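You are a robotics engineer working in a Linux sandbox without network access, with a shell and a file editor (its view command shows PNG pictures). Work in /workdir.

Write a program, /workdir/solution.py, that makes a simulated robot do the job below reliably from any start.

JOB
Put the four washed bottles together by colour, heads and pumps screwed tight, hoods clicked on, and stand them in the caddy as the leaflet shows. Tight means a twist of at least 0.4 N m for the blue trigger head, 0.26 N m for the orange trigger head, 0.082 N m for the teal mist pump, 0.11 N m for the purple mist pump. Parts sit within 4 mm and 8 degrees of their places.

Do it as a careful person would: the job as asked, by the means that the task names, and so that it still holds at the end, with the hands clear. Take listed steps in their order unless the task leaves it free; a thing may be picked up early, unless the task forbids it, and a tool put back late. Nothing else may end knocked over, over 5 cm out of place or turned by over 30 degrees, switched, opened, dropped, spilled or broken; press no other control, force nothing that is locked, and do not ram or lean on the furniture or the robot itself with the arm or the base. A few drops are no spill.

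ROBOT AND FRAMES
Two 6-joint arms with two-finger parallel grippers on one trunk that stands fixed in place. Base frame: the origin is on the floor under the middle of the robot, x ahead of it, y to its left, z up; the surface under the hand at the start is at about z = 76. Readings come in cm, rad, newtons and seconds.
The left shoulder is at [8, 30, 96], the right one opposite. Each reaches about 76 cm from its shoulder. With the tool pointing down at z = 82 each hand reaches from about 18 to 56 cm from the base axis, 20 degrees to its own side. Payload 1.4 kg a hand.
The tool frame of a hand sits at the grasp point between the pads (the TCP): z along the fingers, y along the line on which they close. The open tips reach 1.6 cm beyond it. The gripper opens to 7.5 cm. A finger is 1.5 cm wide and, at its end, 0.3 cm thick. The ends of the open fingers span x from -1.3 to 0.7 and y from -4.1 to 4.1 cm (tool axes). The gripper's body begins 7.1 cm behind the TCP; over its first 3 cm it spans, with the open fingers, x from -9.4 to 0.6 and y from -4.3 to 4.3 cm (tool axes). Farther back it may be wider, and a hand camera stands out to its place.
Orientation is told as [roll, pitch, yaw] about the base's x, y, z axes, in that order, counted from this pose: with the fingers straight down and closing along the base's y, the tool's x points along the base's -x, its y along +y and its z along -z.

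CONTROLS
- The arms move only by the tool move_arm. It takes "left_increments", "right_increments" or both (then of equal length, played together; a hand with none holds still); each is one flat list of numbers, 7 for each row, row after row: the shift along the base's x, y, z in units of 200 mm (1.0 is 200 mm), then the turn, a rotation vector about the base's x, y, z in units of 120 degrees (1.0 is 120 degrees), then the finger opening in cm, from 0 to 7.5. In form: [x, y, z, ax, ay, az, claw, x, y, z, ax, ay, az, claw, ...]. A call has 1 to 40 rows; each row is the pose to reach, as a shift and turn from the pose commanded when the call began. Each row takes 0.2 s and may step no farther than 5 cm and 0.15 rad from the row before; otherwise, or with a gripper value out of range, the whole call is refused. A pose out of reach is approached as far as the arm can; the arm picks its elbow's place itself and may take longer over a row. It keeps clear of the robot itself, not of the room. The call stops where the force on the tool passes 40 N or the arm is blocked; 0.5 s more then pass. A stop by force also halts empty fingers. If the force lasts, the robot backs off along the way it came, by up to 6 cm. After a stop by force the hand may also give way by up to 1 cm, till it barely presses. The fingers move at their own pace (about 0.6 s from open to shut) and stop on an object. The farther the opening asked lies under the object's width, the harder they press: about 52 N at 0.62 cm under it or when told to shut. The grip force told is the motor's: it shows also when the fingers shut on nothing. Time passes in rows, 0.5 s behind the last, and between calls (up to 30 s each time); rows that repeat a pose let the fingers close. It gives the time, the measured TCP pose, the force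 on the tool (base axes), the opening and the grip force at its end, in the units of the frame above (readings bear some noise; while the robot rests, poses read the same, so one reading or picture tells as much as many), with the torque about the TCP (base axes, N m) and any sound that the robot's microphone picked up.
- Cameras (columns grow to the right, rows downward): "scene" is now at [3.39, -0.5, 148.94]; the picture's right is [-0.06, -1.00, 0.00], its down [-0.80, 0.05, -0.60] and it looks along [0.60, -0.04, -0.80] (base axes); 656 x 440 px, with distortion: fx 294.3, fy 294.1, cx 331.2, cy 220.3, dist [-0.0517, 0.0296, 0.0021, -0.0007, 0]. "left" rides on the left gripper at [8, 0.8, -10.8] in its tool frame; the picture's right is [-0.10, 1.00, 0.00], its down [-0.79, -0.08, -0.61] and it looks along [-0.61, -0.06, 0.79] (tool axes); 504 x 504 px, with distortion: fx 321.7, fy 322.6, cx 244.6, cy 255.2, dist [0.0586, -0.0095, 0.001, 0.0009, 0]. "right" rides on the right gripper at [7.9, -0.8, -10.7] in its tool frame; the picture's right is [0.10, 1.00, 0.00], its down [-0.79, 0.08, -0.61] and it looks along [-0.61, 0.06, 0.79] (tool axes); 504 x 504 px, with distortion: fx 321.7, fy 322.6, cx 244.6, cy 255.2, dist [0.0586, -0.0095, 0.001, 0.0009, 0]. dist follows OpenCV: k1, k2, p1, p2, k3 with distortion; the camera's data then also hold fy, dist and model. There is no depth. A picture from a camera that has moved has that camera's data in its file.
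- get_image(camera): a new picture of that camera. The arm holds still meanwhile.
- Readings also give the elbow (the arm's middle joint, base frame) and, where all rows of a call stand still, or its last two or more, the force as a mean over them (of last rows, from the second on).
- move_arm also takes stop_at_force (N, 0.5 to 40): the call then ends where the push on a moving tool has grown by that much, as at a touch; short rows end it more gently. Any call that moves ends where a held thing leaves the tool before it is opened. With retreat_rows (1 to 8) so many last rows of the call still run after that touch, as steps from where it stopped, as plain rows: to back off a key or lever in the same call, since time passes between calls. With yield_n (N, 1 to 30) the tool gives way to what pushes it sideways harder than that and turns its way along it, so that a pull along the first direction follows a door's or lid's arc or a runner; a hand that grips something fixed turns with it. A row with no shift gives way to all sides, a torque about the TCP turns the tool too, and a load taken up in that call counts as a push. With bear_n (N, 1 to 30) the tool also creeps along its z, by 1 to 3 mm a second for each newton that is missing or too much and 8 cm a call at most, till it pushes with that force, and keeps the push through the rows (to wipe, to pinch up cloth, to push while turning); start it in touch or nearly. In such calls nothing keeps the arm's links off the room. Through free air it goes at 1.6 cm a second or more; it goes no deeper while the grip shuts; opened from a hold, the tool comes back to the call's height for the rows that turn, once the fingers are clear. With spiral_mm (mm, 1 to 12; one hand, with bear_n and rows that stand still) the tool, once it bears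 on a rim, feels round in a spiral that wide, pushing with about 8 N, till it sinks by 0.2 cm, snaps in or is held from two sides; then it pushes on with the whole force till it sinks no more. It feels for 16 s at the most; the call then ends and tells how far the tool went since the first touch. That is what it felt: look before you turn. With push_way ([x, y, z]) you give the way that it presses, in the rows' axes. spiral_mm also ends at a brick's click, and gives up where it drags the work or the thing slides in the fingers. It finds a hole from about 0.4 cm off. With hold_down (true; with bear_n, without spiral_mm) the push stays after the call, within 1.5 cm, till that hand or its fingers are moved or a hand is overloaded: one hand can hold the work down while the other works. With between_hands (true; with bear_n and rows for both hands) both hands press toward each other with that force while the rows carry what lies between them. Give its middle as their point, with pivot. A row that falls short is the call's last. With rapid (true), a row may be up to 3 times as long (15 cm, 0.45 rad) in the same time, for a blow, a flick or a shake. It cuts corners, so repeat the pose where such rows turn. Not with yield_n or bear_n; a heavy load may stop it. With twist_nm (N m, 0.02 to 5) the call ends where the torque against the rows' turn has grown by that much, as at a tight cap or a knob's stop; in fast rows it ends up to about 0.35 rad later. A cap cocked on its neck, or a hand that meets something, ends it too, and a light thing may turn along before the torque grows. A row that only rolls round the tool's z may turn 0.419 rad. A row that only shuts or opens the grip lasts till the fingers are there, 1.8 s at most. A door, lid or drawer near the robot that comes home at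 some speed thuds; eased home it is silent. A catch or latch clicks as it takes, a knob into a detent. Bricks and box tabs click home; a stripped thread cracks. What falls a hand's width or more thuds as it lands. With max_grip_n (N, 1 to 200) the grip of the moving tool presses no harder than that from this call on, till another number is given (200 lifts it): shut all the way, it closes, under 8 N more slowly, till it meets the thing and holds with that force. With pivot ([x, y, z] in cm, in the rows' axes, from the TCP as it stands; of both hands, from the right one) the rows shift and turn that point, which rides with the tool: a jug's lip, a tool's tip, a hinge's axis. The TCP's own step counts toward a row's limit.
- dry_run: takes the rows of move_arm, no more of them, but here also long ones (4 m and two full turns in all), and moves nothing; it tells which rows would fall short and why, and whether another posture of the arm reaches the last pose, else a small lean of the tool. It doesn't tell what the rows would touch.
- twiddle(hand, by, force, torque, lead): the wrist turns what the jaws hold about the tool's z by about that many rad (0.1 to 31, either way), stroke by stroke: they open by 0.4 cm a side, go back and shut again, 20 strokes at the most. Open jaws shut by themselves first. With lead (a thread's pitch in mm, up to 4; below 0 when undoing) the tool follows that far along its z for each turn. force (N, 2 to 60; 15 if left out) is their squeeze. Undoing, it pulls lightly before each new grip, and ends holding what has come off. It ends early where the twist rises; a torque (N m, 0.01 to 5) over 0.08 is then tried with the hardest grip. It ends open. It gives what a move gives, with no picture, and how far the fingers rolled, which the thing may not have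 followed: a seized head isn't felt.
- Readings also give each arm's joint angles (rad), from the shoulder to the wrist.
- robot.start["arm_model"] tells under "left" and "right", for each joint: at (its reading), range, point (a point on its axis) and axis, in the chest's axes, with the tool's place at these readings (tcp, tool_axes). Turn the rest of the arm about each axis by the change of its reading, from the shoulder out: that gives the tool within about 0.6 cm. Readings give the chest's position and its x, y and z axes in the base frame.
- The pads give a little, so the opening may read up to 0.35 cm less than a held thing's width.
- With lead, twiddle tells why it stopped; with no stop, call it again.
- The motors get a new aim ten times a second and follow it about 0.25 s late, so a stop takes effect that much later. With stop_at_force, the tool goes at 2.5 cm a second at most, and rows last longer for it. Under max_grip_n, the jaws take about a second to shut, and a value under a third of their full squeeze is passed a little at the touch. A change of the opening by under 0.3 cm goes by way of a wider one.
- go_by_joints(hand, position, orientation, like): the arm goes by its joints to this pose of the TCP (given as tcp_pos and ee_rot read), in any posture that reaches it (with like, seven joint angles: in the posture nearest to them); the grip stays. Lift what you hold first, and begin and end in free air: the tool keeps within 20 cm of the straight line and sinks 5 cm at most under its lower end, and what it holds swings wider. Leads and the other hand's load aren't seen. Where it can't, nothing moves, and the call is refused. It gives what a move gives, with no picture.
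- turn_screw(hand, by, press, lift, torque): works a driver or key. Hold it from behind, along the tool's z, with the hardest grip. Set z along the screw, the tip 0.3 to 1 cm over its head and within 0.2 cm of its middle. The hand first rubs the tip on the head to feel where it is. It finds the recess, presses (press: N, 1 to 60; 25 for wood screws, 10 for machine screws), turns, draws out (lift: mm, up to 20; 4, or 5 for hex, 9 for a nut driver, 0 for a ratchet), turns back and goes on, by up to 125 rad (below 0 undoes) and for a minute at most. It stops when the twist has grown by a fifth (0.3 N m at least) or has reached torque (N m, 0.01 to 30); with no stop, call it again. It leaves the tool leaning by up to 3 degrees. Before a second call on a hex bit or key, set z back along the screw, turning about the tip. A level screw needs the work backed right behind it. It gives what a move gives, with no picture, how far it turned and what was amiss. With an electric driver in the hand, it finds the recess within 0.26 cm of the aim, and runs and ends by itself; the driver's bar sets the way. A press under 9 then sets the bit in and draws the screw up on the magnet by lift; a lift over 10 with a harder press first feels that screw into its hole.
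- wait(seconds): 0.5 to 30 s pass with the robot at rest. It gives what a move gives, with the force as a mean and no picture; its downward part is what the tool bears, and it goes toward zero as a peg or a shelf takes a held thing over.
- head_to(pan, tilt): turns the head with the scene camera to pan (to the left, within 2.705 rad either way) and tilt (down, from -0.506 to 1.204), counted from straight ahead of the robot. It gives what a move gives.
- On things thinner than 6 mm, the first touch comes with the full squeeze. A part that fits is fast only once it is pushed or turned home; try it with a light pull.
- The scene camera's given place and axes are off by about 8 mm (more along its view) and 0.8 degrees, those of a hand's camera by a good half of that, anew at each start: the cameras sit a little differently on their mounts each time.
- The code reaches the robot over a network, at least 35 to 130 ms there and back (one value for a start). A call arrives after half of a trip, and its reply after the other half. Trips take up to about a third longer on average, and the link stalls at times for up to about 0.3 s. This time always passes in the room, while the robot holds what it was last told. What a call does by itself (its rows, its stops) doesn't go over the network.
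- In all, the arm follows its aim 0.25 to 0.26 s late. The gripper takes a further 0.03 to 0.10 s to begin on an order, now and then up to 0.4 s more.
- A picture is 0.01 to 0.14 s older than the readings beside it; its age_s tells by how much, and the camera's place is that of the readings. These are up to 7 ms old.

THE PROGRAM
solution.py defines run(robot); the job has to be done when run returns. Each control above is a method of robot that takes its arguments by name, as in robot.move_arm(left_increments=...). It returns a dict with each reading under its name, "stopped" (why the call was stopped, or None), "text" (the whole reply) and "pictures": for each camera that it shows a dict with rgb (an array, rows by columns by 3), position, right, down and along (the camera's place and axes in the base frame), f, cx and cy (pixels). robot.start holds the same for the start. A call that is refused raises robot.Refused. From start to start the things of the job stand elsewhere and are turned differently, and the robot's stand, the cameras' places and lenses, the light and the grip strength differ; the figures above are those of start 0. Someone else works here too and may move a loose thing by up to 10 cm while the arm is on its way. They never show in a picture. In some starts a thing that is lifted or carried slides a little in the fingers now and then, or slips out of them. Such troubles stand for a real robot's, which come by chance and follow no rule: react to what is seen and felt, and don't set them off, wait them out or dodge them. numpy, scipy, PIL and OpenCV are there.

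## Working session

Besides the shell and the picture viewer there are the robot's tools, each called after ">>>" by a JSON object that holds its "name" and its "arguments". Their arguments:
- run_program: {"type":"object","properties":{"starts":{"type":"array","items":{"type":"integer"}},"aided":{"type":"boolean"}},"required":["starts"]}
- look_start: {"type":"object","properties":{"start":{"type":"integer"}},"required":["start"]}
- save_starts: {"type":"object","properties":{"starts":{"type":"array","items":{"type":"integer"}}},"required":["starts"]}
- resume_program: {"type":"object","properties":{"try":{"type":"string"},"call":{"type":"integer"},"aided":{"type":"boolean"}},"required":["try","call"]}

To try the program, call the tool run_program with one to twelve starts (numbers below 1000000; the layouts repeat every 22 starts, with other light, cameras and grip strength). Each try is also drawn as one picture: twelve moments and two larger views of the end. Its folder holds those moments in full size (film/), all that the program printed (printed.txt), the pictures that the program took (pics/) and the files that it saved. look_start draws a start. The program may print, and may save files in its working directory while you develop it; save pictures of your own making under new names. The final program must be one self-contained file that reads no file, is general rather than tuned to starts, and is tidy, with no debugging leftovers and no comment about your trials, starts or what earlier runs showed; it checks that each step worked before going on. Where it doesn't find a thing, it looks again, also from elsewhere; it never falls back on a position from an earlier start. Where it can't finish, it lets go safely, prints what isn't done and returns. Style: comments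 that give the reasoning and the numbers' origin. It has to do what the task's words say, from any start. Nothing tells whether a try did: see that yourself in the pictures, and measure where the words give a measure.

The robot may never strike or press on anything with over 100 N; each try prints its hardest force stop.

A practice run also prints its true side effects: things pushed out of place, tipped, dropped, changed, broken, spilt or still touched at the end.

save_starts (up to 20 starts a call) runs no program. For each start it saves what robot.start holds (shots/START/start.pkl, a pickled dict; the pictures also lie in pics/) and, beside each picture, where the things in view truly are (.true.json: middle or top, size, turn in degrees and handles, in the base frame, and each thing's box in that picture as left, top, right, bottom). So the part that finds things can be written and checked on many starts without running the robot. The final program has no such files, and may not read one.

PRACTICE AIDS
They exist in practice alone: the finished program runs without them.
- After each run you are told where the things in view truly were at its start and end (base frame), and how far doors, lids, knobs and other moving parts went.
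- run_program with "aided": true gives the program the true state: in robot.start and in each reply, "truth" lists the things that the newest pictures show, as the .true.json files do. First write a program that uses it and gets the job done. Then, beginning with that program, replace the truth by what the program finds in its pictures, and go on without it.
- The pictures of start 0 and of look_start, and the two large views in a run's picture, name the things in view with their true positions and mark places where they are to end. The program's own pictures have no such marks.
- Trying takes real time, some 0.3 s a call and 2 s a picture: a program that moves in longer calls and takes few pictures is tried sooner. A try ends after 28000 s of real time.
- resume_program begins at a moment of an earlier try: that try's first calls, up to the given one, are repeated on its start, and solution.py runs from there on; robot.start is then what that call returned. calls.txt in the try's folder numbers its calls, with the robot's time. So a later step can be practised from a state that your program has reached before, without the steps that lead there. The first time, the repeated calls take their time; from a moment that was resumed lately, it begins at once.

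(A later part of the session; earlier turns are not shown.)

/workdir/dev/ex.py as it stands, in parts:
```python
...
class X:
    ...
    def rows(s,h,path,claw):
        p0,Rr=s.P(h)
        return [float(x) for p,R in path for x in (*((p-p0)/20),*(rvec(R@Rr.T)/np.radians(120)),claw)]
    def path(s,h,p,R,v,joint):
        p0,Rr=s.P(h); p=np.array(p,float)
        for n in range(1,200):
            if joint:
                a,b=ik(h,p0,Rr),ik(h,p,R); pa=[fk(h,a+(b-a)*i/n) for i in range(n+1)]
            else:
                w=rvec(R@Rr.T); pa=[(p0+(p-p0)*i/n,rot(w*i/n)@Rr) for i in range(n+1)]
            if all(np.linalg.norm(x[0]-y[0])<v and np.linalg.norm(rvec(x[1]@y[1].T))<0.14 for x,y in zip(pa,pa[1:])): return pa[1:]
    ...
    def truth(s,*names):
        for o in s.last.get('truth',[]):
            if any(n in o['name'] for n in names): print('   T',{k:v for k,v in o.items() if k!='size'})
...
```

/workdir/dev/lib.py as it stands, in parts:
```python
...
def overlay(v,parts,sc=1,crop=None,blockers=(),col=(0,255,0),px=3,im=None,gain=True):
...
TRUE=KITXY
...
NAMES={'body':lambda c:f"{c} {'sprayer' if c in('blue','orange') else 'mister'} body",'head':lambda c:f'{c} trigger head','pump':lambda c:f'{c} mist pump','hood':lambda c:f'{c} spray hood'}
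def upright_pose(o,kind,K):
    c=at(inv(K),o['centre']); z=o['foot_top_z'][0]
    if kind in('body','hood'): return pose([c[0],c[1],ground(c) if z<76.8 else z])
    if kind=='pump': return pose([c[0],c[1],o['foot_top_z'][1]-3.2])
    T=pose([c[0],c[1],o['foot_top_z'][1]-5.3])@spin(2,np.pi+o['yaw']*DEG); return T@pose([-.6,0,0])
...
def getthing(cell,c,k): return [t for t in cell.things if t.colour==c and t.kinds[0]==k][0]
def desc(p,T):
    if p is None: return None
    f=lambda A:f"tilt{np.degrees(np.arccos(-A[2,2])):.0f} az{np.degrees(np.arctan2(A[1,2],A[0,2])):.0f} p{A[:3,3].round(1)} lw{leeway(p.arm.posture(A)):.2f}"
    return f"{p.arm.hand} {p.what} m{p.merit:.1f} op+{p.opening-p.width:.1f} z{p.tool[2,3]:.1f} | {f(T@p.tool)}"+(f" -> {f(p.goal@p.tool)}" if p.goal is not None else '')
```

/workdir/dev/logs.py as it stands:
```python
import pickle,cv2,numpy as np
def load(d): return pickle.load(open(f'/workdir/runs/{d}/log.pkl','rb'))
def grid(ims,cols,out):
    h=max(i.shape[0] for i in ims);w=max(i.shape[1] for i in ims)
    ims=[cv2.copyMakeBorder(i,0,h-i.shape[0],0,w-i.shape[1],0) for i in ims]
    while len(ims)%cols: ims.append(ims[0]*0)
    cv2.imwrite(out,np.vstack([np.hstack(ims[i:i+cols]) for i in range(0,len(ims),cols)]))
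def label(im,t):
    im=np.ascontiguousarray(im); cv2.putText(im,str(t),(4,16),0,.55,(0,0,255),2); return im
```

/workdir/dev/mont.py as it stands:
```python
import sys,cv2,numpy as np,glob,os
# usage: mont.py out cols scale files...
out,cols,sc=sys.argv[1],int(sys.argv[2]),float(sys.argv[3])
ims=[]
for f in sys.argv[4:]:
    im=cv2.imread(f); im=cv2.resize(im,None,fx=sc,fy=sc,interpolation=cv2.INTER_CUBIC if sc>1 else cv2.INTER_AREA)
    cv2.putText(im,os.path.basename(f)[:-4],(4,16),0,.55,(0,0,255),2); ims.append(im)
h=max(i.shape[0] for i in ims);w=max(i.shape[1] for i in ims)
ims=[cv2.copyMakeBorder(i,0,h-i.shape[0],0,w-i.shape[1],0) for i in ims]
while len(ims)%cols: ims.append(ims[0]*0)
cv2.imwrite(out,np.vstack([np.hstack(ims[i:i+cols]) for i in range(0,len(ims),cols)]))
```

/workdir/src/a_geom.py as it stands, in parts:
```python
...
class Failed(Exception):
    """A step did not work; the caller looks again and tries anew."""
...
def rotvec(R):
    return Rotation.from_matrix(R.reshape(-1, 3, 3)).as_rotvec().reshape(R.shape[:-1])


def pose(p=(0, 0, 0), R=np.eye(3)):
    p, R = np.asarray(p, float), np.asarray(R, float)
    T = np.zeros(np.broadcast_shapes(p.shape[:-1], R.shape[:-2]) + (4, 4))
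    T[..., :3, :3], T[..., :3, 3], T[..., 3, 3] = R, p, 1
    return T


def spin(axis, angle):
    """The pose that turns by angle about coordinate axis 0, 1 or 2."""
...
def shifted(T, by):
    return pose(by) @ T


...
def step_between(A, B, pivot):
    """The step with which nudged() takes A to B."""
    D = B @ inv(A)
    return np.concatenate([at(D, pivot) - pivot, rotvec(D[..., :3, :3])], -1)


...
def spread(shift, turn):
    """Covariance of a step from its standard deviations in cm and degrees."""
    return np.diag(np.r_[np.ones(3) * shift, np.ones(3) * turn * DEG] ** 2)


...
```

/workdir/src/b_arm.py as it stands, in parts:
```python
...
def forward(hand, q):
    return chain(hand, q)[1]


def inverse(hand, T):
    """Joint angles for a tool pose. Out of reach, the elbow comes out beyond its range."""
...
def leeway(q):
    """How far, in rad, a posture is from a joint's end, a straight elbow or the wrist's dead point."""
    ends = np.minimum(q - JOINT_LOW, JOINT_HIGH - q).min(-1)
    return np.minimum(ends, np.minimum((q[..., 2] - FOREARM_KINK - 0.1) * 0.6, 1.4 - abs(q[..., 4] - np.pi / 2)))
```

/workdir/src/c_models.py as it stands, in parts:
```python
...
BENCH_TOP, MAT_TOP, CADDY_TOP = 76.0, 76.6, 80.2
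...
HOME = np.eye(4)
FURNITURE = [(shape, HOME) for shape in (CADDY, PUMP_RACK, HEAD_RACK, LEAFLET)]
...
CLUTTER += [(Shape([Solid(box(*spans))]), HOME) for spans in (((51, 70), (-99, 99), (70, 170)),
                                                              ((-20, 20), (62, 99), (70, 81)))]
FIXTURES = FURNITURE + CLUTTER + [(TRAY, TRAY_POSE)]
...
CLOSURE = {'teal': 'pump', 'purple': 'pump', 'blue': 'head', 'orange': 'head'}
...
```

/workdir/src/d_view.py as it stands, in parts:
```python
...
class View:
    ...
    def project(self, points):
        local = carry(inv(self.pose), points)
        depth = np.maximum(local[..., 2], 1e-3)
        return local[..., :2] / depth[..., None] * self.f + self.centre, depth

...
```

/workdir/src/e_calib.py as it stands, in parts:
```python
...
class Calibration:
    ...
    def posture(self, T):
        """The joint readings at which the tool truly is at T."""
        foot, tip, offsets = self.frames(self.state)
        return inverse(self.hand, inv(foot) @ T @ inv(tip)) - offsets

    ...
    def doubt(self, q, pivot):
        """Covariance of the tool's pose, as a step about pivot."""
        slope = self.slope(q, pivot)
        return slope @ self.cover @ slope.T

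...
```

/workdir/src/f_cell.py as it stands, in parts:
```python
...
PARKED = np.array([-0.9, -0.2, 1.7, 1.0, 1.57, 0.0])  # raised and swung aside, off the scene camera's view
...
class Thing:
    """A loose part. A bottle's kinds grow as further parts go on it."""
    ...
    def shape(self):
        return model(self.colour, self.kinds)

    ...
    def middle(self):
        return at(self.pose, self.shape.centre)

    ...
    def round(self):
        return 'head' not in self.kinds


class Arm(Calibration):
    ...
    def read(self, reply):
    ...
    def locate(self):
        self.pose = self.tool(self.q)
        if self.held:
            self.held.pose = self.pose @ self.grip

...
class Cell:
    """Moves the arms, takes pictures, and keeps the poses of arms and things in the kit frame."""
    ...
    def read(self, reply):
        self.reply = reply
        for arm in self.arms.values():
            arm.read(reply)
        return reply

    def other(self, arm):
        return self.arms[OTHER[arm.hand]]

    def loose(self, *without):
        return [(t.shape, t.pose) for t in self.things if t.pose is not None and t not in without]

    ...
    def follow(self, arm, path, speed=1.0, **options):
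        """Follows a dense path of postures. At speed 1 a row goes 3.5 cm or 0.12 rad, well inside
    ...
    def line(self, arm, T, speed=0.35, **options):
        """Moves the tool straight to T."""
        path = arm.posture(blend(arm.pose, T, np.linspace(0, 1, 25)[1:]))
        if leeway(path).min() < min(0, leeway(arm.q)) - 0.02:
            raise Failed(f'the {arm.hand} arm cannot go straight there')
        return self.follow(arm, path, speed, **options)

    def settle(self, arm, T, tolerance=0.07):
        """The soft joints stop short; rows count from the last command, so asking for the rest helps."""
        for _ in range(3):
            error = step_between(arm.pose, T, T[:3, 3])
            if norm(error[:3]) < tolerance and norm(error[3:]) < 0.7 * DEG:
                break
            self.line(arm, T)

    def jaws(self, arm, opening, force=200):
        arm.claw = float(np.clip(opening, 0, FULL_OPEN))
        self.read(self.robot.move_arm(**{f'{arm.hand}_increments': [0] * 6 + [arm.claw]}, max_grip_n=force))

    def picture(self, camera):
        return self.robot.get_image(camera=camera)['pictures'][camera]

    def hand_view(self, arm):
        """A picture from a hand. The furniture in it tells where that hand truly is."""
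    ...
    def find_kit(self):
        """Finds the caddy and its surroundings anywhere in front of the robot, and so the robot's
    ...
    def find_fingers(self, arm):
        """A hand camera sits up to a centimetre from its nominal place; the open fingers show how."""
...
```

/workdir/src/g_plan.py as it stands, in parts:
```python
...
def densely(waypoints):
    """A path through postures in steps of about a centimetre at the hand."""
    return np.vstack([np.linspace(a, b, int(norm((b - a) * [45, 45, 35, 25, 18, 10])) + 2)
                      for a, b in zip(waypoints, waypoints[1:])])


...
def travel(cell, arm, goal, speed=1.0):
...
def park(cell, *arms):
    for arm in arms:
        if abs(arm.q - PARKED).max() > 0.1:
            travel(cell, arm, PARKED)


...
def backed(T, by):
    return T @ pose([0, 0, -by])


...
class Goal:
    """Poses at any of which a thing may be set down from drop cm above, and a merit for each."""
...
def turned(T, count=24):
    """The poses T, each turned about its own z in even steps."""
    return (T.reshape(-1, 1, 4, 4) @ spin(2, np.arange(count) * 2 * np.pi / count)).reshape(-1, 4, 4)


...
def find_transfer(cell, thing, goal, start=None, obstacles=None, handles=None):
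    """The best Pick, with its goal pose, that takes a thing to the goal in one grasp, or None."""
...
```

View /workdir/v/a.png

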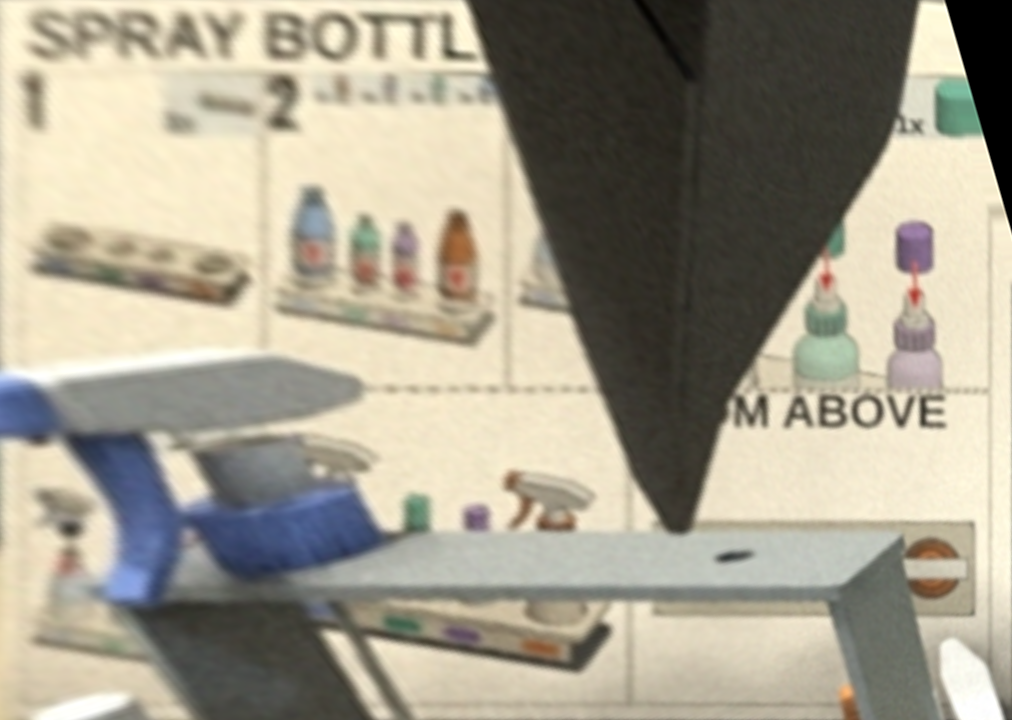

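```bash
cd /workdir; cat > src/h_hands.py <<'E'


# ---------------------------------------------------------------------------------------------
# Taking a thing and setting it down. A picture before each touch and after each grasp puts the
# thing's pose right as that hand sees it, so that what is left of the arm's error cancels.
# ---------------------------------------------------------------------------------------------

def without_spin(thing, cover):
    """A round thing's turn about its own axis does not show, so a fit shall leave it alone."""
    keep = np.eye(6)
    if thing.round:
        keep[3:, 3:] -= 0.99 * np.outer(thing.pose[:3, 2], thing.pose[:3, 2])
    return keep @ cover @ keep.T


def resting(thing, shift, turn):
    """Covariance for a thing that may have moved along its support, but hardly off it."""
    if abs(thing.pose[2, 2]) > 0.995:
        return spread([shift, shift, 0.06], [0.7, 0.7, turn])
    return spread([shift, shift, 0.15], [turn / 2, turn / 2, turn])


def refit(cell, thing, views, cover, tries=2):
    """Moves a thing's noted pose to where the views show it. False if they do not show it there."""
    blockers = [(s, T, 0.03) for s, T in FURNITURE + cell.loose(thing)]
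    cover = without_spin(thing, cover)
    fit = max((Fit(views, [(thing.shape, thing.pose)], thing.middle, cover, blockers, 3) for _ in range(tries)),
              key=lambda f: f.support)
    cell.note('fit', thing, views, fit)
    if fit.count < 20 or fit.support < 0.6:
        return False
    thing.pose = fit.move @ thing.pose
    thing.cover = np.linalg.inv(np.linalg.inv(cover) + fit.weight / 2)
    return True


def see_resting(cell, arm, thing, view):
    return refit(cell, thing, [view], resting(thing, 0.4, 5) + arm.doubt(arm.q, thing.middle))


def see_held(cell, arm, view):
    """Flat pads fix a thing sideways, but it can slide along them and swivel between them."""
    thing = arm.held
    axes = np.kron(np.eye(2), arm.pose[:3, :3])
    axes[:3, 3:] = np.cross(arm.pose[:3, :3].T, thing.middle - arm.pose[:3, 3]).T
    cover = axes @ spread([0.25, 0.05, 0.25], [1, 5, 1]) @ axes.T
    cover[3:, 3:] += np.outer(thing.pose[:3, 2], thing.pose[:3, 2]) * (3 * DEG) ** 2
    seen = refit(cell, thing, [view], cover, 3)
    arm.grip = inv(arm.pose) @ thing.pose
    return seen


def creep(cell, arm, T, force=20, speed=0.35):
    """A straight move among things. Joint friction alone reads as up to 15 N."""
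    stopped = cell.line(arm, T, speed, stop_at_force=force)
    if stopped:
        raise Failed(f'the {arm.hand} hand met something: {stopped}')


def reach_for(cell, thing, pick):
    """Brings the open fingers round a thing."""
    arm = pick.arm
    cell.jaws(arm, pick.opening)
    travel(cell, arm, arm.posture(backed(thing.pose @ pick.tool, BACK)))
    if not see_resting(cell, arm, thing, cell.hand_view(arm)):
        raise Failed(f'the {thing} is not where it was')
    T = thing.pose @ pick.tool
    cell.line(arm, backed(T, BACK - 1))
    cell.line(arm, backed(T, 2.4))
    cell.settle(arm, backed(T, 2.4))
    creep(cell, arm, T)
    cell.settle(arm, T, 0.12)


def grasp(cell, thing, pick, force=200):
    arm = pick.arm
    cell.jaws(arm, 0, force)
    if not -0.45 < arm.opening - pick.width < 0.25:
        raise Failed(f'the fingers missed the {thing}')
    arm.held, arm.grip, arm.width = thing, inv(pick.tool), pick.width
    arm.locate()


def take(cell, thing, pick):
    arm = pick.arm
    reach_for(cell, thing, pick)
    grasp(cell, thing, pick)
    start = arm.pose
    for shift in pick.shifts:
        creep(cell, arm, shifted(start, shift), 25)
    see_held(cell, arm, cell.hand_view(arm))


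def touch_down(cell, arm, force, rows=3, **options):
    """Sinks till the hand presses down with that force."""
    cell.read(cell.robot.move_arm(**{f'{arm.hand}_increments': ([0] * 6 + [arm.claw]) * rows},
                                  bear_n=force, push_way=[0, 0, -1], **options))


def let_go(cell, arm, opening):
    arm.held = None
    cell.jaws(arm, opening)
    cell.line(arm, backed(arm.pose, BACK))


def bring(cell, arm, goal, drop, base=None):
    """Takes what is held to just over the goal, a pose on base or in the kit frame. Returns the
    tool's pose for the goal itself."""
    def tool():
        return (base.pose if base else HOME) @ goal @ inv(arm.grip)
    travel(cell, arm, arm.posture(shifted(tool(), drop * UP)))
    view = cell.hand_view(arm)
    see_held(cell, arm, view)
    if base and not see_resting(cell, arm, base, view):
        raise Failed(f'the {base} is not where it was')
    cell.settle(arm, shifted(tool(), drop * UP))
    return tool()
E
python - <<'E'
import re
p='/workdir/src/f_cell.py'; s=open(p).read()
s=s.replace('''    def other(self, arm):''','''    def note(self, *what):  # DEV
        pass  # DEV

    def other(self, arm):''')
open(p,'w').write(s)
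p='/workdir/src/c_models.py'; s=open(p).read()
s=s.replace("((-20, 20), (62, 99), (70, 81))","((-20, 20), (62, 99), (70, 88))")
open(p,'w').write(s)
E
cat > dev/drv.py <<'E'
# development driver: logging, overlays, checkpoints
import lib
from lib import *
import traceback,contextlib
LOG=None
def P(*a):
    print(*a,file=LOG,flush=True)
class Logged:
    def __init__(s,robot,n=0): s.r=robot; s.start=robot.start; s.Refused=robot.Refused; s.n=n; s.truth={}; s.keep(robot.start); s.npic=0
    def keep(s,r):
        for o in r.get('truth') or []: s.truth[o['name']]=o
    def __getattr__(s,name):
        f=getattr(s.r,name)
        def call(**k):
            s.n+=1; r=f(**k); s.keep(r)
            if name=='get_image': s.npic+=1; P(f' #{s.n} pic {k["camera"]}'); return r
            hs=[h for h in SIDE if h+'_increments' in k or k.get('hand')==h]
            o={a:b for a,b in k.items() if 'incr' not in a}
            ex=[l for l in r['text'].split('\n') if not l.startswith(('left_','right_','chest','head pan','t:','left joints','right joints'))]
            P(f" #{s.n} t{r.get('t')} {name if name!='move_arm' else ''}",*[f"{h[0]} n{len(k.get(h+'_increments',[]))//7} p{r[h+'_tcp_pos']} F{r[h+'_ft_force']} T{r[h+'_torque']} o{r[h+'_opening']}/{r[h+'_grip_force']}" for h in hs],o or '',ex or '', 'STOP '+r['stopped'] if r.get('stopped') else '')
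            return r
        return call
NF=[0]
def note(self,what,thing,views,fit):
    NF[0]+=1; T=fit.move@thing.pose
    st=step_between(thing.pose,T,thing.middle)
    P(f'  fit{NF[0]} {thing} n{fit.count} sup{fit.support:.2f} d{st[:3]} r{(st[3:]/DEG).round(1)} -> {T[:3,3]} ax{T[:3,2]}')
    ims=[]
    for v in views[:4]:
        uv,d=v.project(thing.middle[None]); w=float(np.clip(v.f/d[0]*(np.ptp(thing.shape.corners[:,2])+4),60,400)); sc=400/w
        im=overlay(v,[(thing.shape,T)],sc,(uv[0,0]-w/2,uv[0,1]-w/2,w,w),px=4)
        ims.append(label(im,f'{NF[0]} #{self.robot.n} {thing} {fit.support:.2f}'))
    os.makedirs('fits',exist_ok=True); grid(ims,len(ims),f'fits/{NF[0]:03d}.jpg')
Cell.note=note
def checkpoint(cell,name,**extra):
    st={k:v for k,v in vars(cell).items() if k not in('robot','reply','views')}
    pickle.dump((cell.robot.n,st,extra),open(f'cp_{name}.pkl','wb')); P(f'CHECKPOINT {name} call {cell.robot.n}')
def restore(robot,run,name):
    n,st,extra=pickle.load(open(f'/workdir/runs/{run}/cp_{name}.pkl','rb'))
    robot.n=n; cell=Cell(robot); vars(cell).update(st); cell.read(robot.start if 'left_opening' in robot.start else extra['reply']); return cell,extra
def main(work):
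    def run(robot):
        global LOG
        LOG=open('log.txt','w'); t=time.process_time()
        try: work(Logged(robot))
        except Exception: P(traceback.format_exc()); print(traceback.format_exc()[-600:])
        P('cpu',time.process_time()-t)
    return run
def startup(robot):
    cell=Cell(robot)
    for a in cell.arms.values():
        if a.pose[2,3]<95: cell.line(a,shifted(a.pose,9*UP),1)
        cell.follow(a,densely([a.q,PARKED]))
    P('kit',cell.find_kit(),cell.arms['left'].base[:3,3])
    for a in cell.arms.values(): P('fingers',cell.find_fingers(a))
    return cell
def from_truth(cell):
    tr=cell.robot.truth; c=tr['purple mist pump']['centre']; K=pose([round((c[0]+4-44.5)/5)*5+44.5,round((c[1]+27)/5)*5,0]); cell.K=K
    for c in CLOSURE:
        for k in ('body',CLOSURE[c])+(('hood',) if CLOSURE[c]=='pump' else ()):
            t=Thing(c,k); o=tr[NAMES[k](c)]; cell.things.append(t)
            if o.get('tilt',9)<2: t.pose=upright_pose(o,k,K)
def tru(cell,*things):
    for c,k in things:
        o=cell.robot.truth[NAMES[k](c)]; P('   TRUE',c,k,at(inv(cell.K),o['centre']),'yaw',o['yaw'],'tilt',o['tilt'],o['foot_top_z'])
E
cat > solution.py <<'E'
import sys
sys.path.insert(0,'/workdir/dev')
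from drv import *
def transfer(cell,thing,goal,**k):
    p=find_transfer(cell,thing,goal,**k); P('PLAN',thing,desc(p,thing.pose)); take(cell,thing,p); return p
def work(robot):
    cell=startup(robot); from_truth(cell); R,L=cell.arms['right'],cell.arms['left']
    for a,y in ((R,-25),(L,25)):
        travel(cell,a,inverse(a.hand,pose([33,y,103])@spin(2,-.4*SIDE[a.hand])@spin(1,-.7)@TOOL_DOWN)); cell.hand_view(a); park(cell,a)
    b,pu,ho=(getthing(cell,'teal',k) for k in('body','pump','hood'))
    st=pose([-9,-8,MAT_TOP])
    p=transfer(cell,b,Goal(turned(st),3)); a=p.arm
    T=bring(cell,a,p.goal,3); creep(cell,a,shifted(T,.5*UP)); cell.settle(a,shifted(T,.5*UP)); P('before touch',b.pose[:3,3]); touch_down(cell,a,3); P('after touch',b.pose[:3,3],b.pose[:3,2])
    let_go(cell,a,p.opening); see_resting(cell,a,b,cell.hand_view(a)); tru(cell,('teal','body'))
    if a is L: park(cell,L)
    checkpoint(cell,'body',reply=cell.reply)
    G=lib.Grasps; lib.Grasps=lambda s,n,h:G(s,n,h,(0,0))
    p=transfer(cell,pu,Goal(turned(b.pose@pose([0,0,8.1])),8.4)); lib.Grasps=G; a=p.arm
    T=bring(cell,a,inv(b.pose)@p.goal,8.4,b)
    creep(cell,a,shifted(T,5*UP)); cell.settle(a,shifted(T,5*UP)); creep(cell,a,shifted(T,1.4*UP));
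    v=cell.hand_view(a); see_held(cell,a,v); cell.settle(a,shifted(T,1.4*UP)); tru(cell,('teal','body'),('teal','pump'))
    creep(cell,a,shifted(T,.3*UP)); touch_down(cell,a,4); P('pump z',pu.pose[:3,3]-b.pose[:3,3],'roll',a.q[5]); cell.hand_view(a); tru(cell,('teal','body'),('teal','pump'))
    checkpoint(cell,'pump',reply=cell.reply)
run=main(work)
E
cd dev; python - <<'E'
from lib import *
for h in SIDE: q=inverse(h,pose([33,25*SIDE[h],103])@spin(2,-.4*SIDE[h])@spin(1,-.7)@TOOL_DOWN); print(q,leeway(q))
E
```

```text
[ 0.1  -0.44  2.07  0.83  1.38 -0.23] 0.7087269833847736
[ 0.1  -0.44  2.07  0.83  1.38 -0.23] 0.7087269833847736
```

>>> {"name": "run_program", "arguments": {"starts": [15], "aided": true}}

```text
start 15: the program ran to its end; ended at 41 s after 26 calls; force stops 0; side effects: none; picture: runs/010_start15/film.png
truly, at the start (base frame, cm): blue sprayer body middle [53.8, -1.5, 82.4], turned -52.0 degrees; teal mister body middle [28.7, -25.6, 81.0], turned -163.0 degrees; purple mister body middle [36.8, 7.4, 81.0], turned -121.0 degrees; orange sprayer body middle [29.9, 0.1, 82.4], turned -38.0 degrees; blue trigger head middle [50.4, -35.0, 84.7], turned 0.0 degrees; orange trigger head middle [47.1, -51.6, 79.0], turned -122.0 degrees; teal mist pump middle [40.4, -35.3, 82.6], turned -28.0 degrees; purple mist pump middle [40.5, -42.0, 82.6], turned -90.0 degrees; teal spray hood middle [32.4, -37.8, 77.8], turned -114.0 degrees; purple spray hood middle [35.1, -46.4, 77.8], turned 35.0 degrees; sponge middle [65.0, 38.0, 77.6]; blue gym shorts middle [45.7, 57.9, 79.5], its own corners (two of the hem, then the upper outer ends) [[46.9, 62.2, 76.1], [35.2, 61.5, 76.1], [34.0, 50.6, 76.5], [48.6, 48.1, 76.2]], the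 middle of its top edge [38.3, 55.3, 76.2], 18% lying open; left bench drawer middle [44.8, 8.0, 63.3], slid to 0.0 (shut 0.0, open 31.0); right bench drawer middle [44.8, -54.0, 63.3], slid to 0.0 (shut 0.0, open 31.0)
truly, at the end (base frame, cm): blue sprayer body middle [53.8, -1.5, 82.4], turned -52.0 degrees; teal mister body middle [28.7, -25.6, 81.0], turned -163.0 degrees; purple mister body middle [36.8, 7.4, 81.0], turned -121.0 degrees; orange sprayer body middle [29.9, 0.1, 82.4], turned -38.0 degrees; blue trigger head middle [50.4, -35.0, 84.7], turned 0.0 degrees; orange trigger head middle [47.1, -51.6, 79.0], turned -122.0 degrees; teal mist pump middle [40.4, -35.3, 82.6], turned -28.0 degrees; purple mist pump middle [40.5, -42.0, 82.6], turned -90.0 degrees; purple spray hood middle [35.1, -46.4, 77.8], turned 35.0 degrees; brown work mat middle [42.5, -15.0, 81.3], turned -90.0 degrees; bottle caddy middle [44.5, -15.0, 78.4], turned -90.0 degrees; right bench drawer middle [44.8, -54.0, 63.3], slid to 0.0 (shut 0.0, open 31.0); bottle leaflet middle [68.5, -30.0, 89.3], turned -90.0 degrees
truly, parts that move: left bench drawer slides from 0 (shut) to 310 (open) mm: 0 at the start, 0 to 0 on the way, 0 at the end; right bench drawer slides from 0 (shut) to 310 (open) mm: 0 at the start, 0 to 0 on the way, 0 at the end
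^^^^^
  File "solution.py", line 12, in work
    p=transfer(cell,b,Goal(turned(st),3)); a=p.arm
  File "solution.py", line 5, in transfer
    p=find_transfer(cell,thing,goal,**k); P('PLAN',thing,desc(p,thing.pose)); take(cell,thing,p); return p
                                                                              ~~~~^^^^^^^^^^^^^^
  File "/workdir/src/h_hands.py", line 87, in take
    grasp(cell, thing, pick)
    ~~~~~^^^^^^^^^^^^^^^^^^^
  File "/workdir/src/h_hands.py", line 79, in grasp
    raise Failed(f'the fingers missed the {thing}')
lib.Failed: the fingers missed the teal body
```

```bash
cd /workdir/runs/010_start15; cat log.txt | cut -c1-220; cat calls.txt | head -30; ls . fits
```

```text
 #1 t1.4  l n4 p[39.82, 29.98, 97.29] F[-0.1, -0.1, -1.1] T[-0.02, -0.03, -0.01] o7.49/0.0   
 #2 t4.2  l n11 p[25.65, 54.75, 107.87] F[1.3, 2.0, 1.9] T[-0.02, -0.01, 0.01] o7.49/0.1   
 #3 t5.6  r n4 p[21.12, -61.77, 97.44] F[-1.0, 1.7, -0.8] T[-0.01, -0.05, -0.04] o7.49/0.1   
 #4 t8.4  r n11 p[25.58, -54.82, 107.83] F[0.4, -1.9, 0.6] T[0.05, 0.0, -0.02] o7.49/0.1   
 #5 pic scene
kit True [-43.86  15.07   0.  ]
 #6 pic left
fingers True
 #7 pic right
fingers True
 #8 t12.8  r n12 p[32.99, -24.88, 103.0] F[-1.3, 0.8, -1.0] T[0.0, 0.02, 0.0] o7.49/0.0   
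 #9 pic right
 #10 t16.1  r n12 p[25.86, -54.81, 107.77] F[-0.7, -0.5, 0.0] T[0.05, 0.01, 0.01] o7.49/0.0   
 #11 t19.1  l n12 p[33.01, 25.16, 103.16] F[2.2, -0.6, 1.4] T[-0.02, 0.08, 0.06] o7.49/0.1   
 #12 pic left
 #13 t22.4  l n12 p[25.78, 54.71, 107.64] F[-1.0, -2.8, -3.0] T[0.04, -0.02, 0.0] o7.49/0.0   
PLAN teal body left body m11.6 op+2.2 z3.0 | tilt46 az-33 p[-15.7 -10.7  79.6] lw0.49 -> tilt46 az-33 p[-8.9 -8.1 79.6] lw0.50
 #14 t25.2  l n1 p[25.78, 54.71, 107.64] F[-0.3, -0.1, 0.8] T[0.04, 0.02, 0.02] o6.01/0.1 {'max_grip_n': 200}  
 #15 t32.1  l n32 p[25.88, -23.39, 84.79] F[-0.7, 0.5, 1.8] T[0.05, 0.01, 0.0] o6.01/0.1  ["left hand out of reach, approached as far as the arm can: row 31 (row 31: the arm would meet the robot's body; short by 1.0 cm a
 #16 pic left
  fit1 teal body n169 sup0.66 d[ 0.64 -0.22  0.79] r[-1.7  0.8  0. ] -> [-15.22 -10.94  77.39] ax[0.01 0.03 1.  ]
 #17 t33.4  l n4 p[25.88, -23.38, 84.79] F[-0.6, 0.6, 0.8] T[0.02, 0.0, 0.0] o6.01/0.1  ["left hand out of reach, approached as far as the arm can: row 1 (row 1: the arm would meet the robot's body; short by 0.5 cm and 0
 #18 t34.2  l n5 p[25.88, -23.38, 84.79] F[-0.2, 0.4, 1.5] T[0.1, 0.13, 0.03] o6.01/0.1  ["left hand out of reach, approached as far as the arm can: row 1 (row 1: the arm would meet the robot's body; short by 0.6 cm and 
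 #19 t35.0  l n5 p[25.88, -23.38, 84.79] F[-0.7, 0.9, 2.4] T[0.14, 0.14, 0.02] o6.01/0.1  ["left hand out of reach, approached as far as the arm can: row 1 (row 1: the arm would meet the robot's body; short by 0.5 cm and
 #20 t35.8  l n5 p[25.88, -23.38, 84.79] F[0.0, -0.6, 1.2] T[0.15, 0.17, -0.01] o6.01/0.0  ["left hand out of reach, approached as far as the arm can: row 1 (row 1: the arm would meet the robot's body; short by 0.5 cm an
 #21 t36.6  l n5 p[25.88, -23.38, 84.79] F[-0.6, 0.8, 2.1] T[0.13, 0.19, 0.02] o6.01/0.0  ["left hand out of reach, approached as far as the arm can: row 1 (row 1: the arm would meet the robot's body; short by 0.5 cm and
 #22 t37.5  l n7 p[25.88, -23.38, 84.79] F[-0.9, 0.2, 1.9] T[0.09, 0.18, 0.03] o6.01/0.0 {'stop_at_force': 20} ["left hand out of reach, approached as far as the arm can: row 1 (row 1: the arm would meet the robot's body
 #23 t38.3  l n7 p[25.88, -23.38, 84.79] F[-0.5, 1.0, 2.4] T[0.13, 0.21, 0.0] o6.01/0.1  ["left hand out of reach, approached as far as the arm can: row 1 (row 1: the arm would meet the robot's body; short by 0.5 cm and 
 #24 t39.1  l n7 p[25.88, -23.38, 84.79] F[-0.2, 0.1, 1.7] T[0.14, 0.19, 0.0] o6.01/0.0  ["left hand out of reach, approached as far as the arm can: row 1 (row 1: the arm would meet the robot's body; short by 0.6 cm and 
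 #25 t39.9  l n7 p[25.88, -23.38, 84.79] F[-0.8, 1.4, 1.8] T[0.13, 0.21, -0.02] o6.01/0.0  ["left hand out of reach, approached as far as the arm can: row 1 (row 1: the arm would meet the robot's body; short by 0.6 cm an
 #26 t41.1  l n1 p[25.88, -23.39, 84.76] F[-0.2, 3.0, 0.6] T[0.06, 0.08, -0.04] o0.0/46.0 {'max_grip_n': 200}  
Traceback (most recent call last):
  File "/workdir/dev/drv.py", line 45, in run
    try: work(Logged(robot))
         ~~~~^^^^^^^^^^^^^^^
  File "solution.py", line 12, in work
    p=transfer(cell,b,Goal(turned(st),3)); a=p.arm
  File "solution.py", line 5, in transfer
    p=find_transfer(cell,thing,goal,**k); P('PLAN',thing,desc(p,thing.pose)); take(cell,thing,p); return p
                                                                              ~~~~^^^^^^^^^^^^^^
  File "/workdir/src/h_hands.py", line 87, in take
    grasp(cell, thing, pick)
    ~~~~~^^^^^^^^^^^^^^^^^^^
  File "/workdir/src/h_hands.py", line 79, in grasp
    raise Failed(f'the fingers missed the {thing}')
lib.Failed: the fingers missed the teal body

cpu 3.846066882
1 1.4 s move_arm
2 4.2 s move_arm
3 5.6 s move_arm
4 8.4 s move_arm
5 8.5 s get_image
6 9.4 s get_image
7 9.6 s get_image
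8 12.8 s move_arm
9 12.9 s get_image
10 16.1 s move_arm
11 19.1 s move_arm
12 19.2 s get_image
13 22.4 s move_arm
14 25.2 s move_arm
15 32.1 s move_arm
16 32.2 s get_image
17 33.4 s move_arm
18 34.2 s move_arm
19 35.0 s move_arm
20 35.8 s move_arm
21 36.6 s move_arm
22 37.5 s move_arm
23 38.3 s move_arm
24 39.1 s move_arm
25 39.9 s move_arm
26 41.1 s move_arm
.:
calls.txt
film
film.png
fits
log.txt
pics
printed.txt
solution.py

fits:
001.jpg
```

```bash
cd /workdir/runs/010_start15; grep '#15' log.txt; ls pics film; python ../../dev/mont.py ../../v/a.png 3 0.8 fits/001.jpg pics/*16*.png pics/*009*right.png pics/*12*left.png film/11*.* 
```

```text
 #15 t32.1  l n32 p[25.88, -23.39, 84.79] F[-0.7, 0.5, 1.8] T[0.05, 0.01, 0.0] o6.01/0.1  ["left hand out of reach, approached as far as the arm can: row 31 (row 31: the arm would meet the robot's body; short by 1.0 cm and 0.0 rad)"] 
film:
00_0s.png
01_6s.png
02_6s.png
03_9s.png
04_16s.png
05_16s.png
06_22s.png
07_22s.png
08_32s.png
09_37s.png
10_37s.png
11_41s.png

pics:
000_left.json
000_left.png
000_right.json
000_right.png
000_scene.json
000_scene.png
006_scene.json
006_scene.png
007_left.json
007_left.png
008_right.json
008_right.png
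010_right.json
010_right.png
014_left.json
014_left.png
020_left.json
020_left.png[ WARN:0@0.011] global loadsave.cpp:275 findDecoder imread_('pics/*16*.png'): can't open/read file: check file path/integrity
Traceback (most recent call last):
  File "/workdir/runs/010_start15/../../dev/mont.py", line 6, in <module>
    im=cv2.imread(f); im=cv2.resize(im,None,fx=sc,fy=sc,interpolation=cv2.INTER_CUBIC if sc>1 else cv2.INTER_AREA)
                         ~~~~~~~~~~^^^^^^^^^^^^^^^^^^^^^^^^^^^^^^^^^^^^^^^^^^^^^^^^^^^^^^^^^^^^^^^^^^^^^^^^^^^^^^^
cv2.error: OpenCV(4.12.0) /io/opencv/modules/imgproc/src/resize.cpp:4208: error: (-215:Assertion failed) !ssize.empty() in function 'resize'
```

```bash
cd /workdir/runs/010_start15; python ../../dev/mont.py ../../v/a.png 3 0.8 fits/001.jpg pics/020_left.png pics/010_right.png pics/014_left.png film/11*.* 
```

```text
(no output)
```

View /workdir/v/a.png

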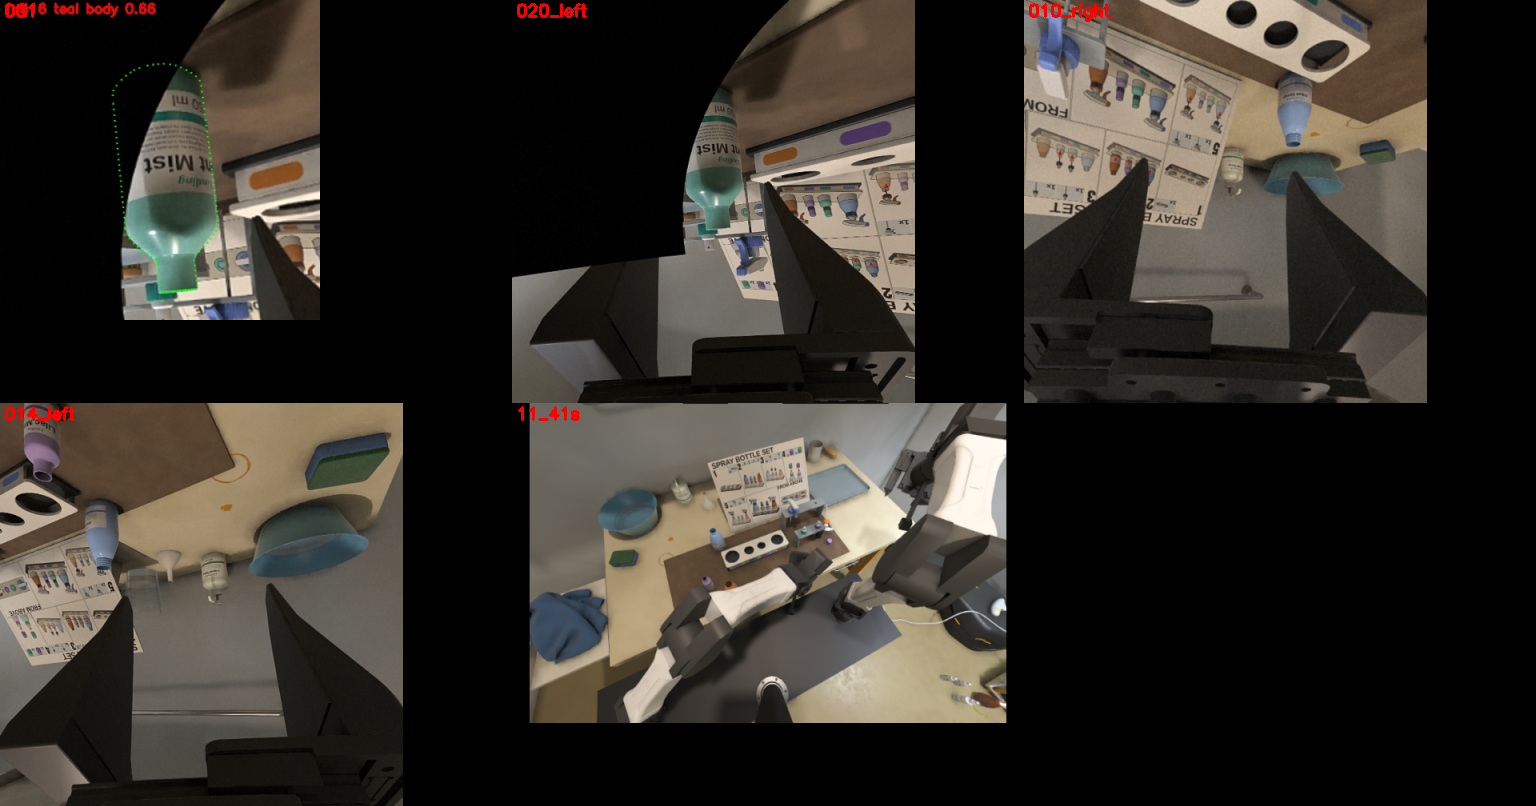

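```bash
cd /workdir/runs/010_start15; cat pics/020_left.json; python - <<'E'
import cv2,numpy as np
a=cv2.imread('film/11_41s.png'); print(a.shape)
b=cv2.imread('pics/020_left.png'); print(b[100,100],b[300,50],b[400,250],b[50:300,20:150].std())
h,w=a.shape[:2]
a=cv2.resize(a[int(h*.3):int(h*.9),int(w*.35):int(w*.85)],None,fx=3,fy=3,interpolation=cv2.INTER_CUBIC)
b=(np.clip(b/40.,0,1)*255).astype(np.uint8)
b=cv2.resize(b,(a.shape[0],a.shape[0]))
cv2.imwrite('../../v/a.png',np.hstack([a,b]))
E
```

```text
{"position": [15.41, -15.42, 86.95], "right": [0.6141, 0.7867, 0.0639], "down": [0.0783, -0.1413, 0.9869], "along": [0.7854, -0.601, -0.1483], "f": 321.7, "cx": 244.6, "cy": 255.2, "fy": 322.6, "dist": [0.0586, -0.0095, 0.001, 0.0009, 0], "model": "radial", "age_s": 0.053}(400, 640, 3)
[0 0 0] [0 0 1] [106 112 115] 0.8930821967938404
```

View /workdir/v/a.png

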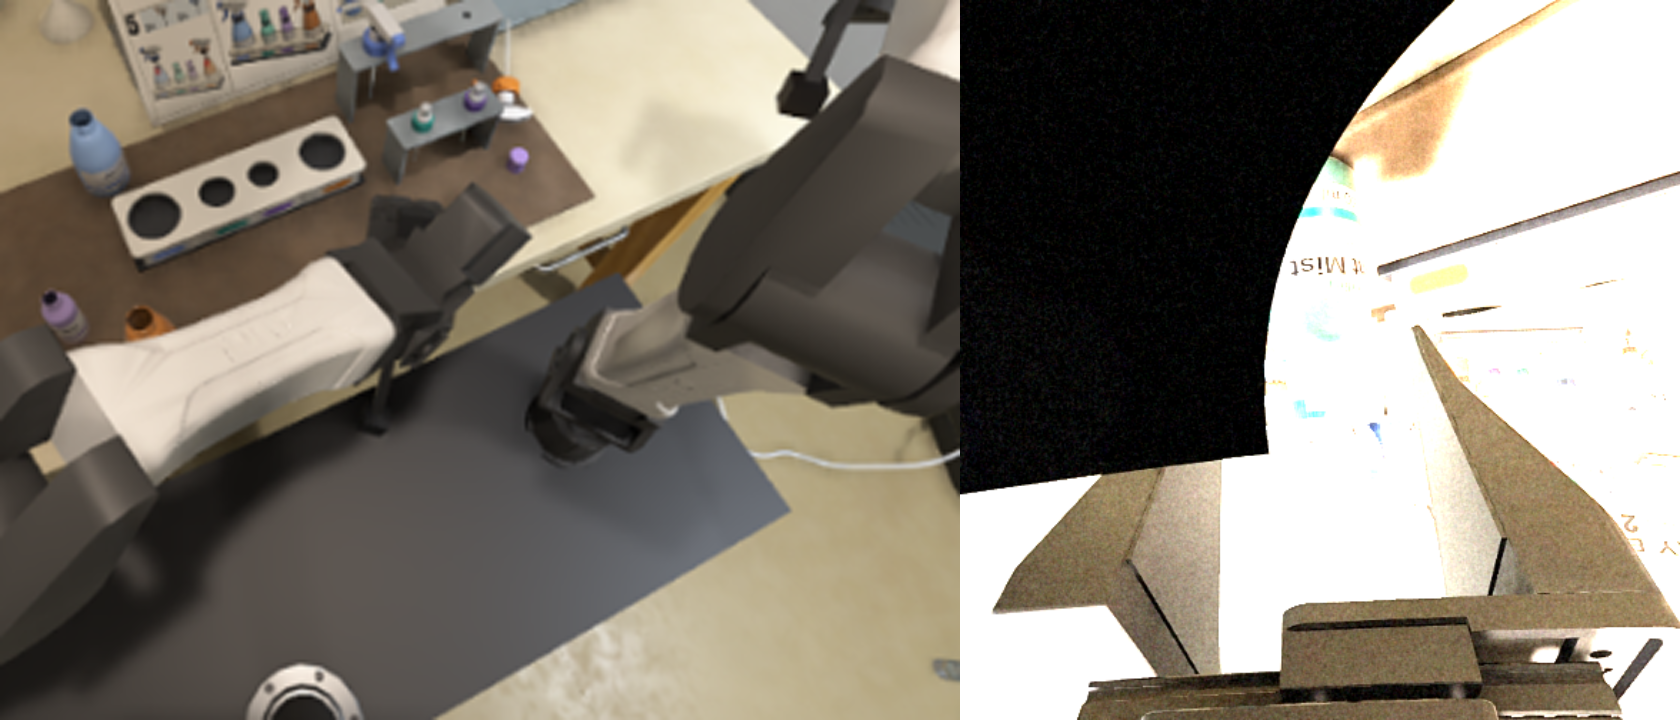

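```bash
cd /workdir; python - <<'E'
import cv2,glob,json,numpy as np
n=0
for f in sorted(glob.glob('runs/*/pics/*t.png')+glob.glob('shots/*/pics/*t.png')):
    if 'marked' in f: continue
    im=cv2.imread(f); n+=1
    fr=(cv2.blur(im.max(2),(9,9))[:330]<3).mean()
    if fr>0.01: print(f,round(fr,2),open(f[:-3]+'json').read()[:160])
print(n)
E
cat > solution.py <<'E'
import sys
sys.path.insert(0,'/workdir/dev')
from drv import *
def dry(robot,cell,a,qs):
    T=forward(a.hand,np.array(qs)); rows=np.c_[(T[:,:3,3]-a.reading[:3,3])/20,rotvec(T[:,:3,:3]@a.reading[:3,:3].T)/(120*DEG),np.full(len(T),7.5)]
    t=time.time(); r=robot.r.dry_run(**{a.hand+'_increments':rows.ravel().tolist()}); return r,time.time()-t
def work(robot):
    cell=startup(robot); R,L=cell.arms['right'],cell.arms['left']
    def TT(p,az,tilt): return pose(p)@spin(2,az*DEG)@spin(1,-tilt*DEG)@TOOL_DOWN
    q0=inverse('left',TT([30,0,95],-33,46))
    cell.follow(L,densely([L.q,q0]))
    q1=inverse('left',TT([22,-26,92],-33,46))
    r,t=dry(robot,cell,L,np.linspace(L.q,q1,30)); P(t,r)
    q1=inverse('left',TT([10,0,92],-33,46))
    r,t=dry(robot,cell,L,np.linspace(L.q,q1,30)); P(t,r)
    r,t=dry(robot,cell,L,[inverse('left',TT([40,0,92],-33,46))]); P(t,r)
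    P(robot.start['arm_model']); P(list(robot.start))
    for p in ([29,-15,92],[27,-20,90],[27,-20,86],[27,-22,85],[26.3,-22.8,85]):
        cell.follow(L,densely([L.q,inverse('left',TT(p,-33,46))])); cell.picture('left')
    cell.picture('scene')
run=main(work)
E
```

```text
runs/010_start15/pics/020_left.png 0.48 {"position": [15.41, -15.42, 86.95], "right": [0.6141, 0.7867, 0.0639], "down": [0.0783, -0.1413, 0.9869], "along": [0.7854, -0.601, -0.1483], "f": 321.7, "cx":
286
```

>>> {"name": "run_program", "arguments": {"starts": [11], "aided": true}}

```text
start 11: the program ran to its end; ended at 22 s after 22 calls; force stops 0; side effects: none; picture: runs/011_start11/film.png
truly, at the start (base frame, cm): blue sprayer body middle [44.2, 3.6, 82.4], turned 14.0 degrees; teal mister body middle [45.4, 31.4, 81.0], turned -34.0 degrees; purple mister body middle [38.5, 19.5, 81.0], turned 43.0 degrees; orange sprayer body middle [46.9, 19.3, 82.4], turned 153.0 degrees; blue trigger head middle [60.4, -20.0, 84.7], turned 0.0 degrees; orange trigger head middle [55.0, -34.8, 79.0], turned -84.0 degrees; teal mist pump middle [50.5, -20.0, 82.6], turned -90.0 degrees; purple mist pump middle [50.5, -27.0, 82.6], turned -90.0 degrees; teal spray hood middle [36.3, -18.2, 77.2], turned 124.0 degrees; purple spray hood middle [44.9, -28.6, 77.8], turned -43.0 degrees; left bench drawer middle [54.8, 23.0, 63.3], slid to 0.0 (shut 0.0, open 31.0); right bench drawer middle [54.8, -39.0, 63.3], slid to 0.0 (shut 0.0, open 31.0); brown work mat middle [52.5, 0.0, 81.3], turned -90.0 degrees; bottle caddy middle [54.5, 0.0, 78.4], turned -90.0 degrees; bottle leaflet middle [78.5, -15.0, 89.3], turned -90.0 degrees; sponge middle [75.0, 53.0, 77.6]
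truly, at the end (base frame, cm): blue sprayer body middle [44.2, 3.6, 82.4], turned 14.0 degrees; teal mister body middle [45.4, 31.4, 81.0], turned -34.0 degrees; purple mister body middle [38.5, 19.5, 81.0], turned 43.0 degrees; orange sprayer body middle [46.9, 19.3, 82.4], turned 153.0 degrees; blue trigger head middle [60.4, -20.0, 84.7], turned 0.0 degrees; orange trigger head middle [55.0, -34.8, 79.0], turned -84.0 degrees; teal mist pump middle [50.5, -20.0, 82.6], turned -90.0 degrees; purple mist pump middle [50.5, -27.0, 82.6], turned -90.0 degrees; teal spray hood middle [36.3, -18.2, 77.2], turned 124.0 degrees; purple spray hood middle [44.9, -28.6, 77.8], turned -43.0 degrees; brown work mat middle [52.5, 0.0, 81.3], turned -90.0 degrees; bottle caddy middle [54.5, 0.0, 78.4], turned -90.0 degrees; right bench drawer middle [54.8, -39.0, 63.3], slid to 0.0 (shut 0.0, open 31.0)
truly, parts that move: left bench drawer slides from 0 (shut) to 310 (open) mm: 0 at the start, 0 to 0 on the way, 0 at the end; right bench drawer slides from 0 (shut) to 310 (open) mm: 0 at the start, 0 to 0 on the way, 0 at the end
```

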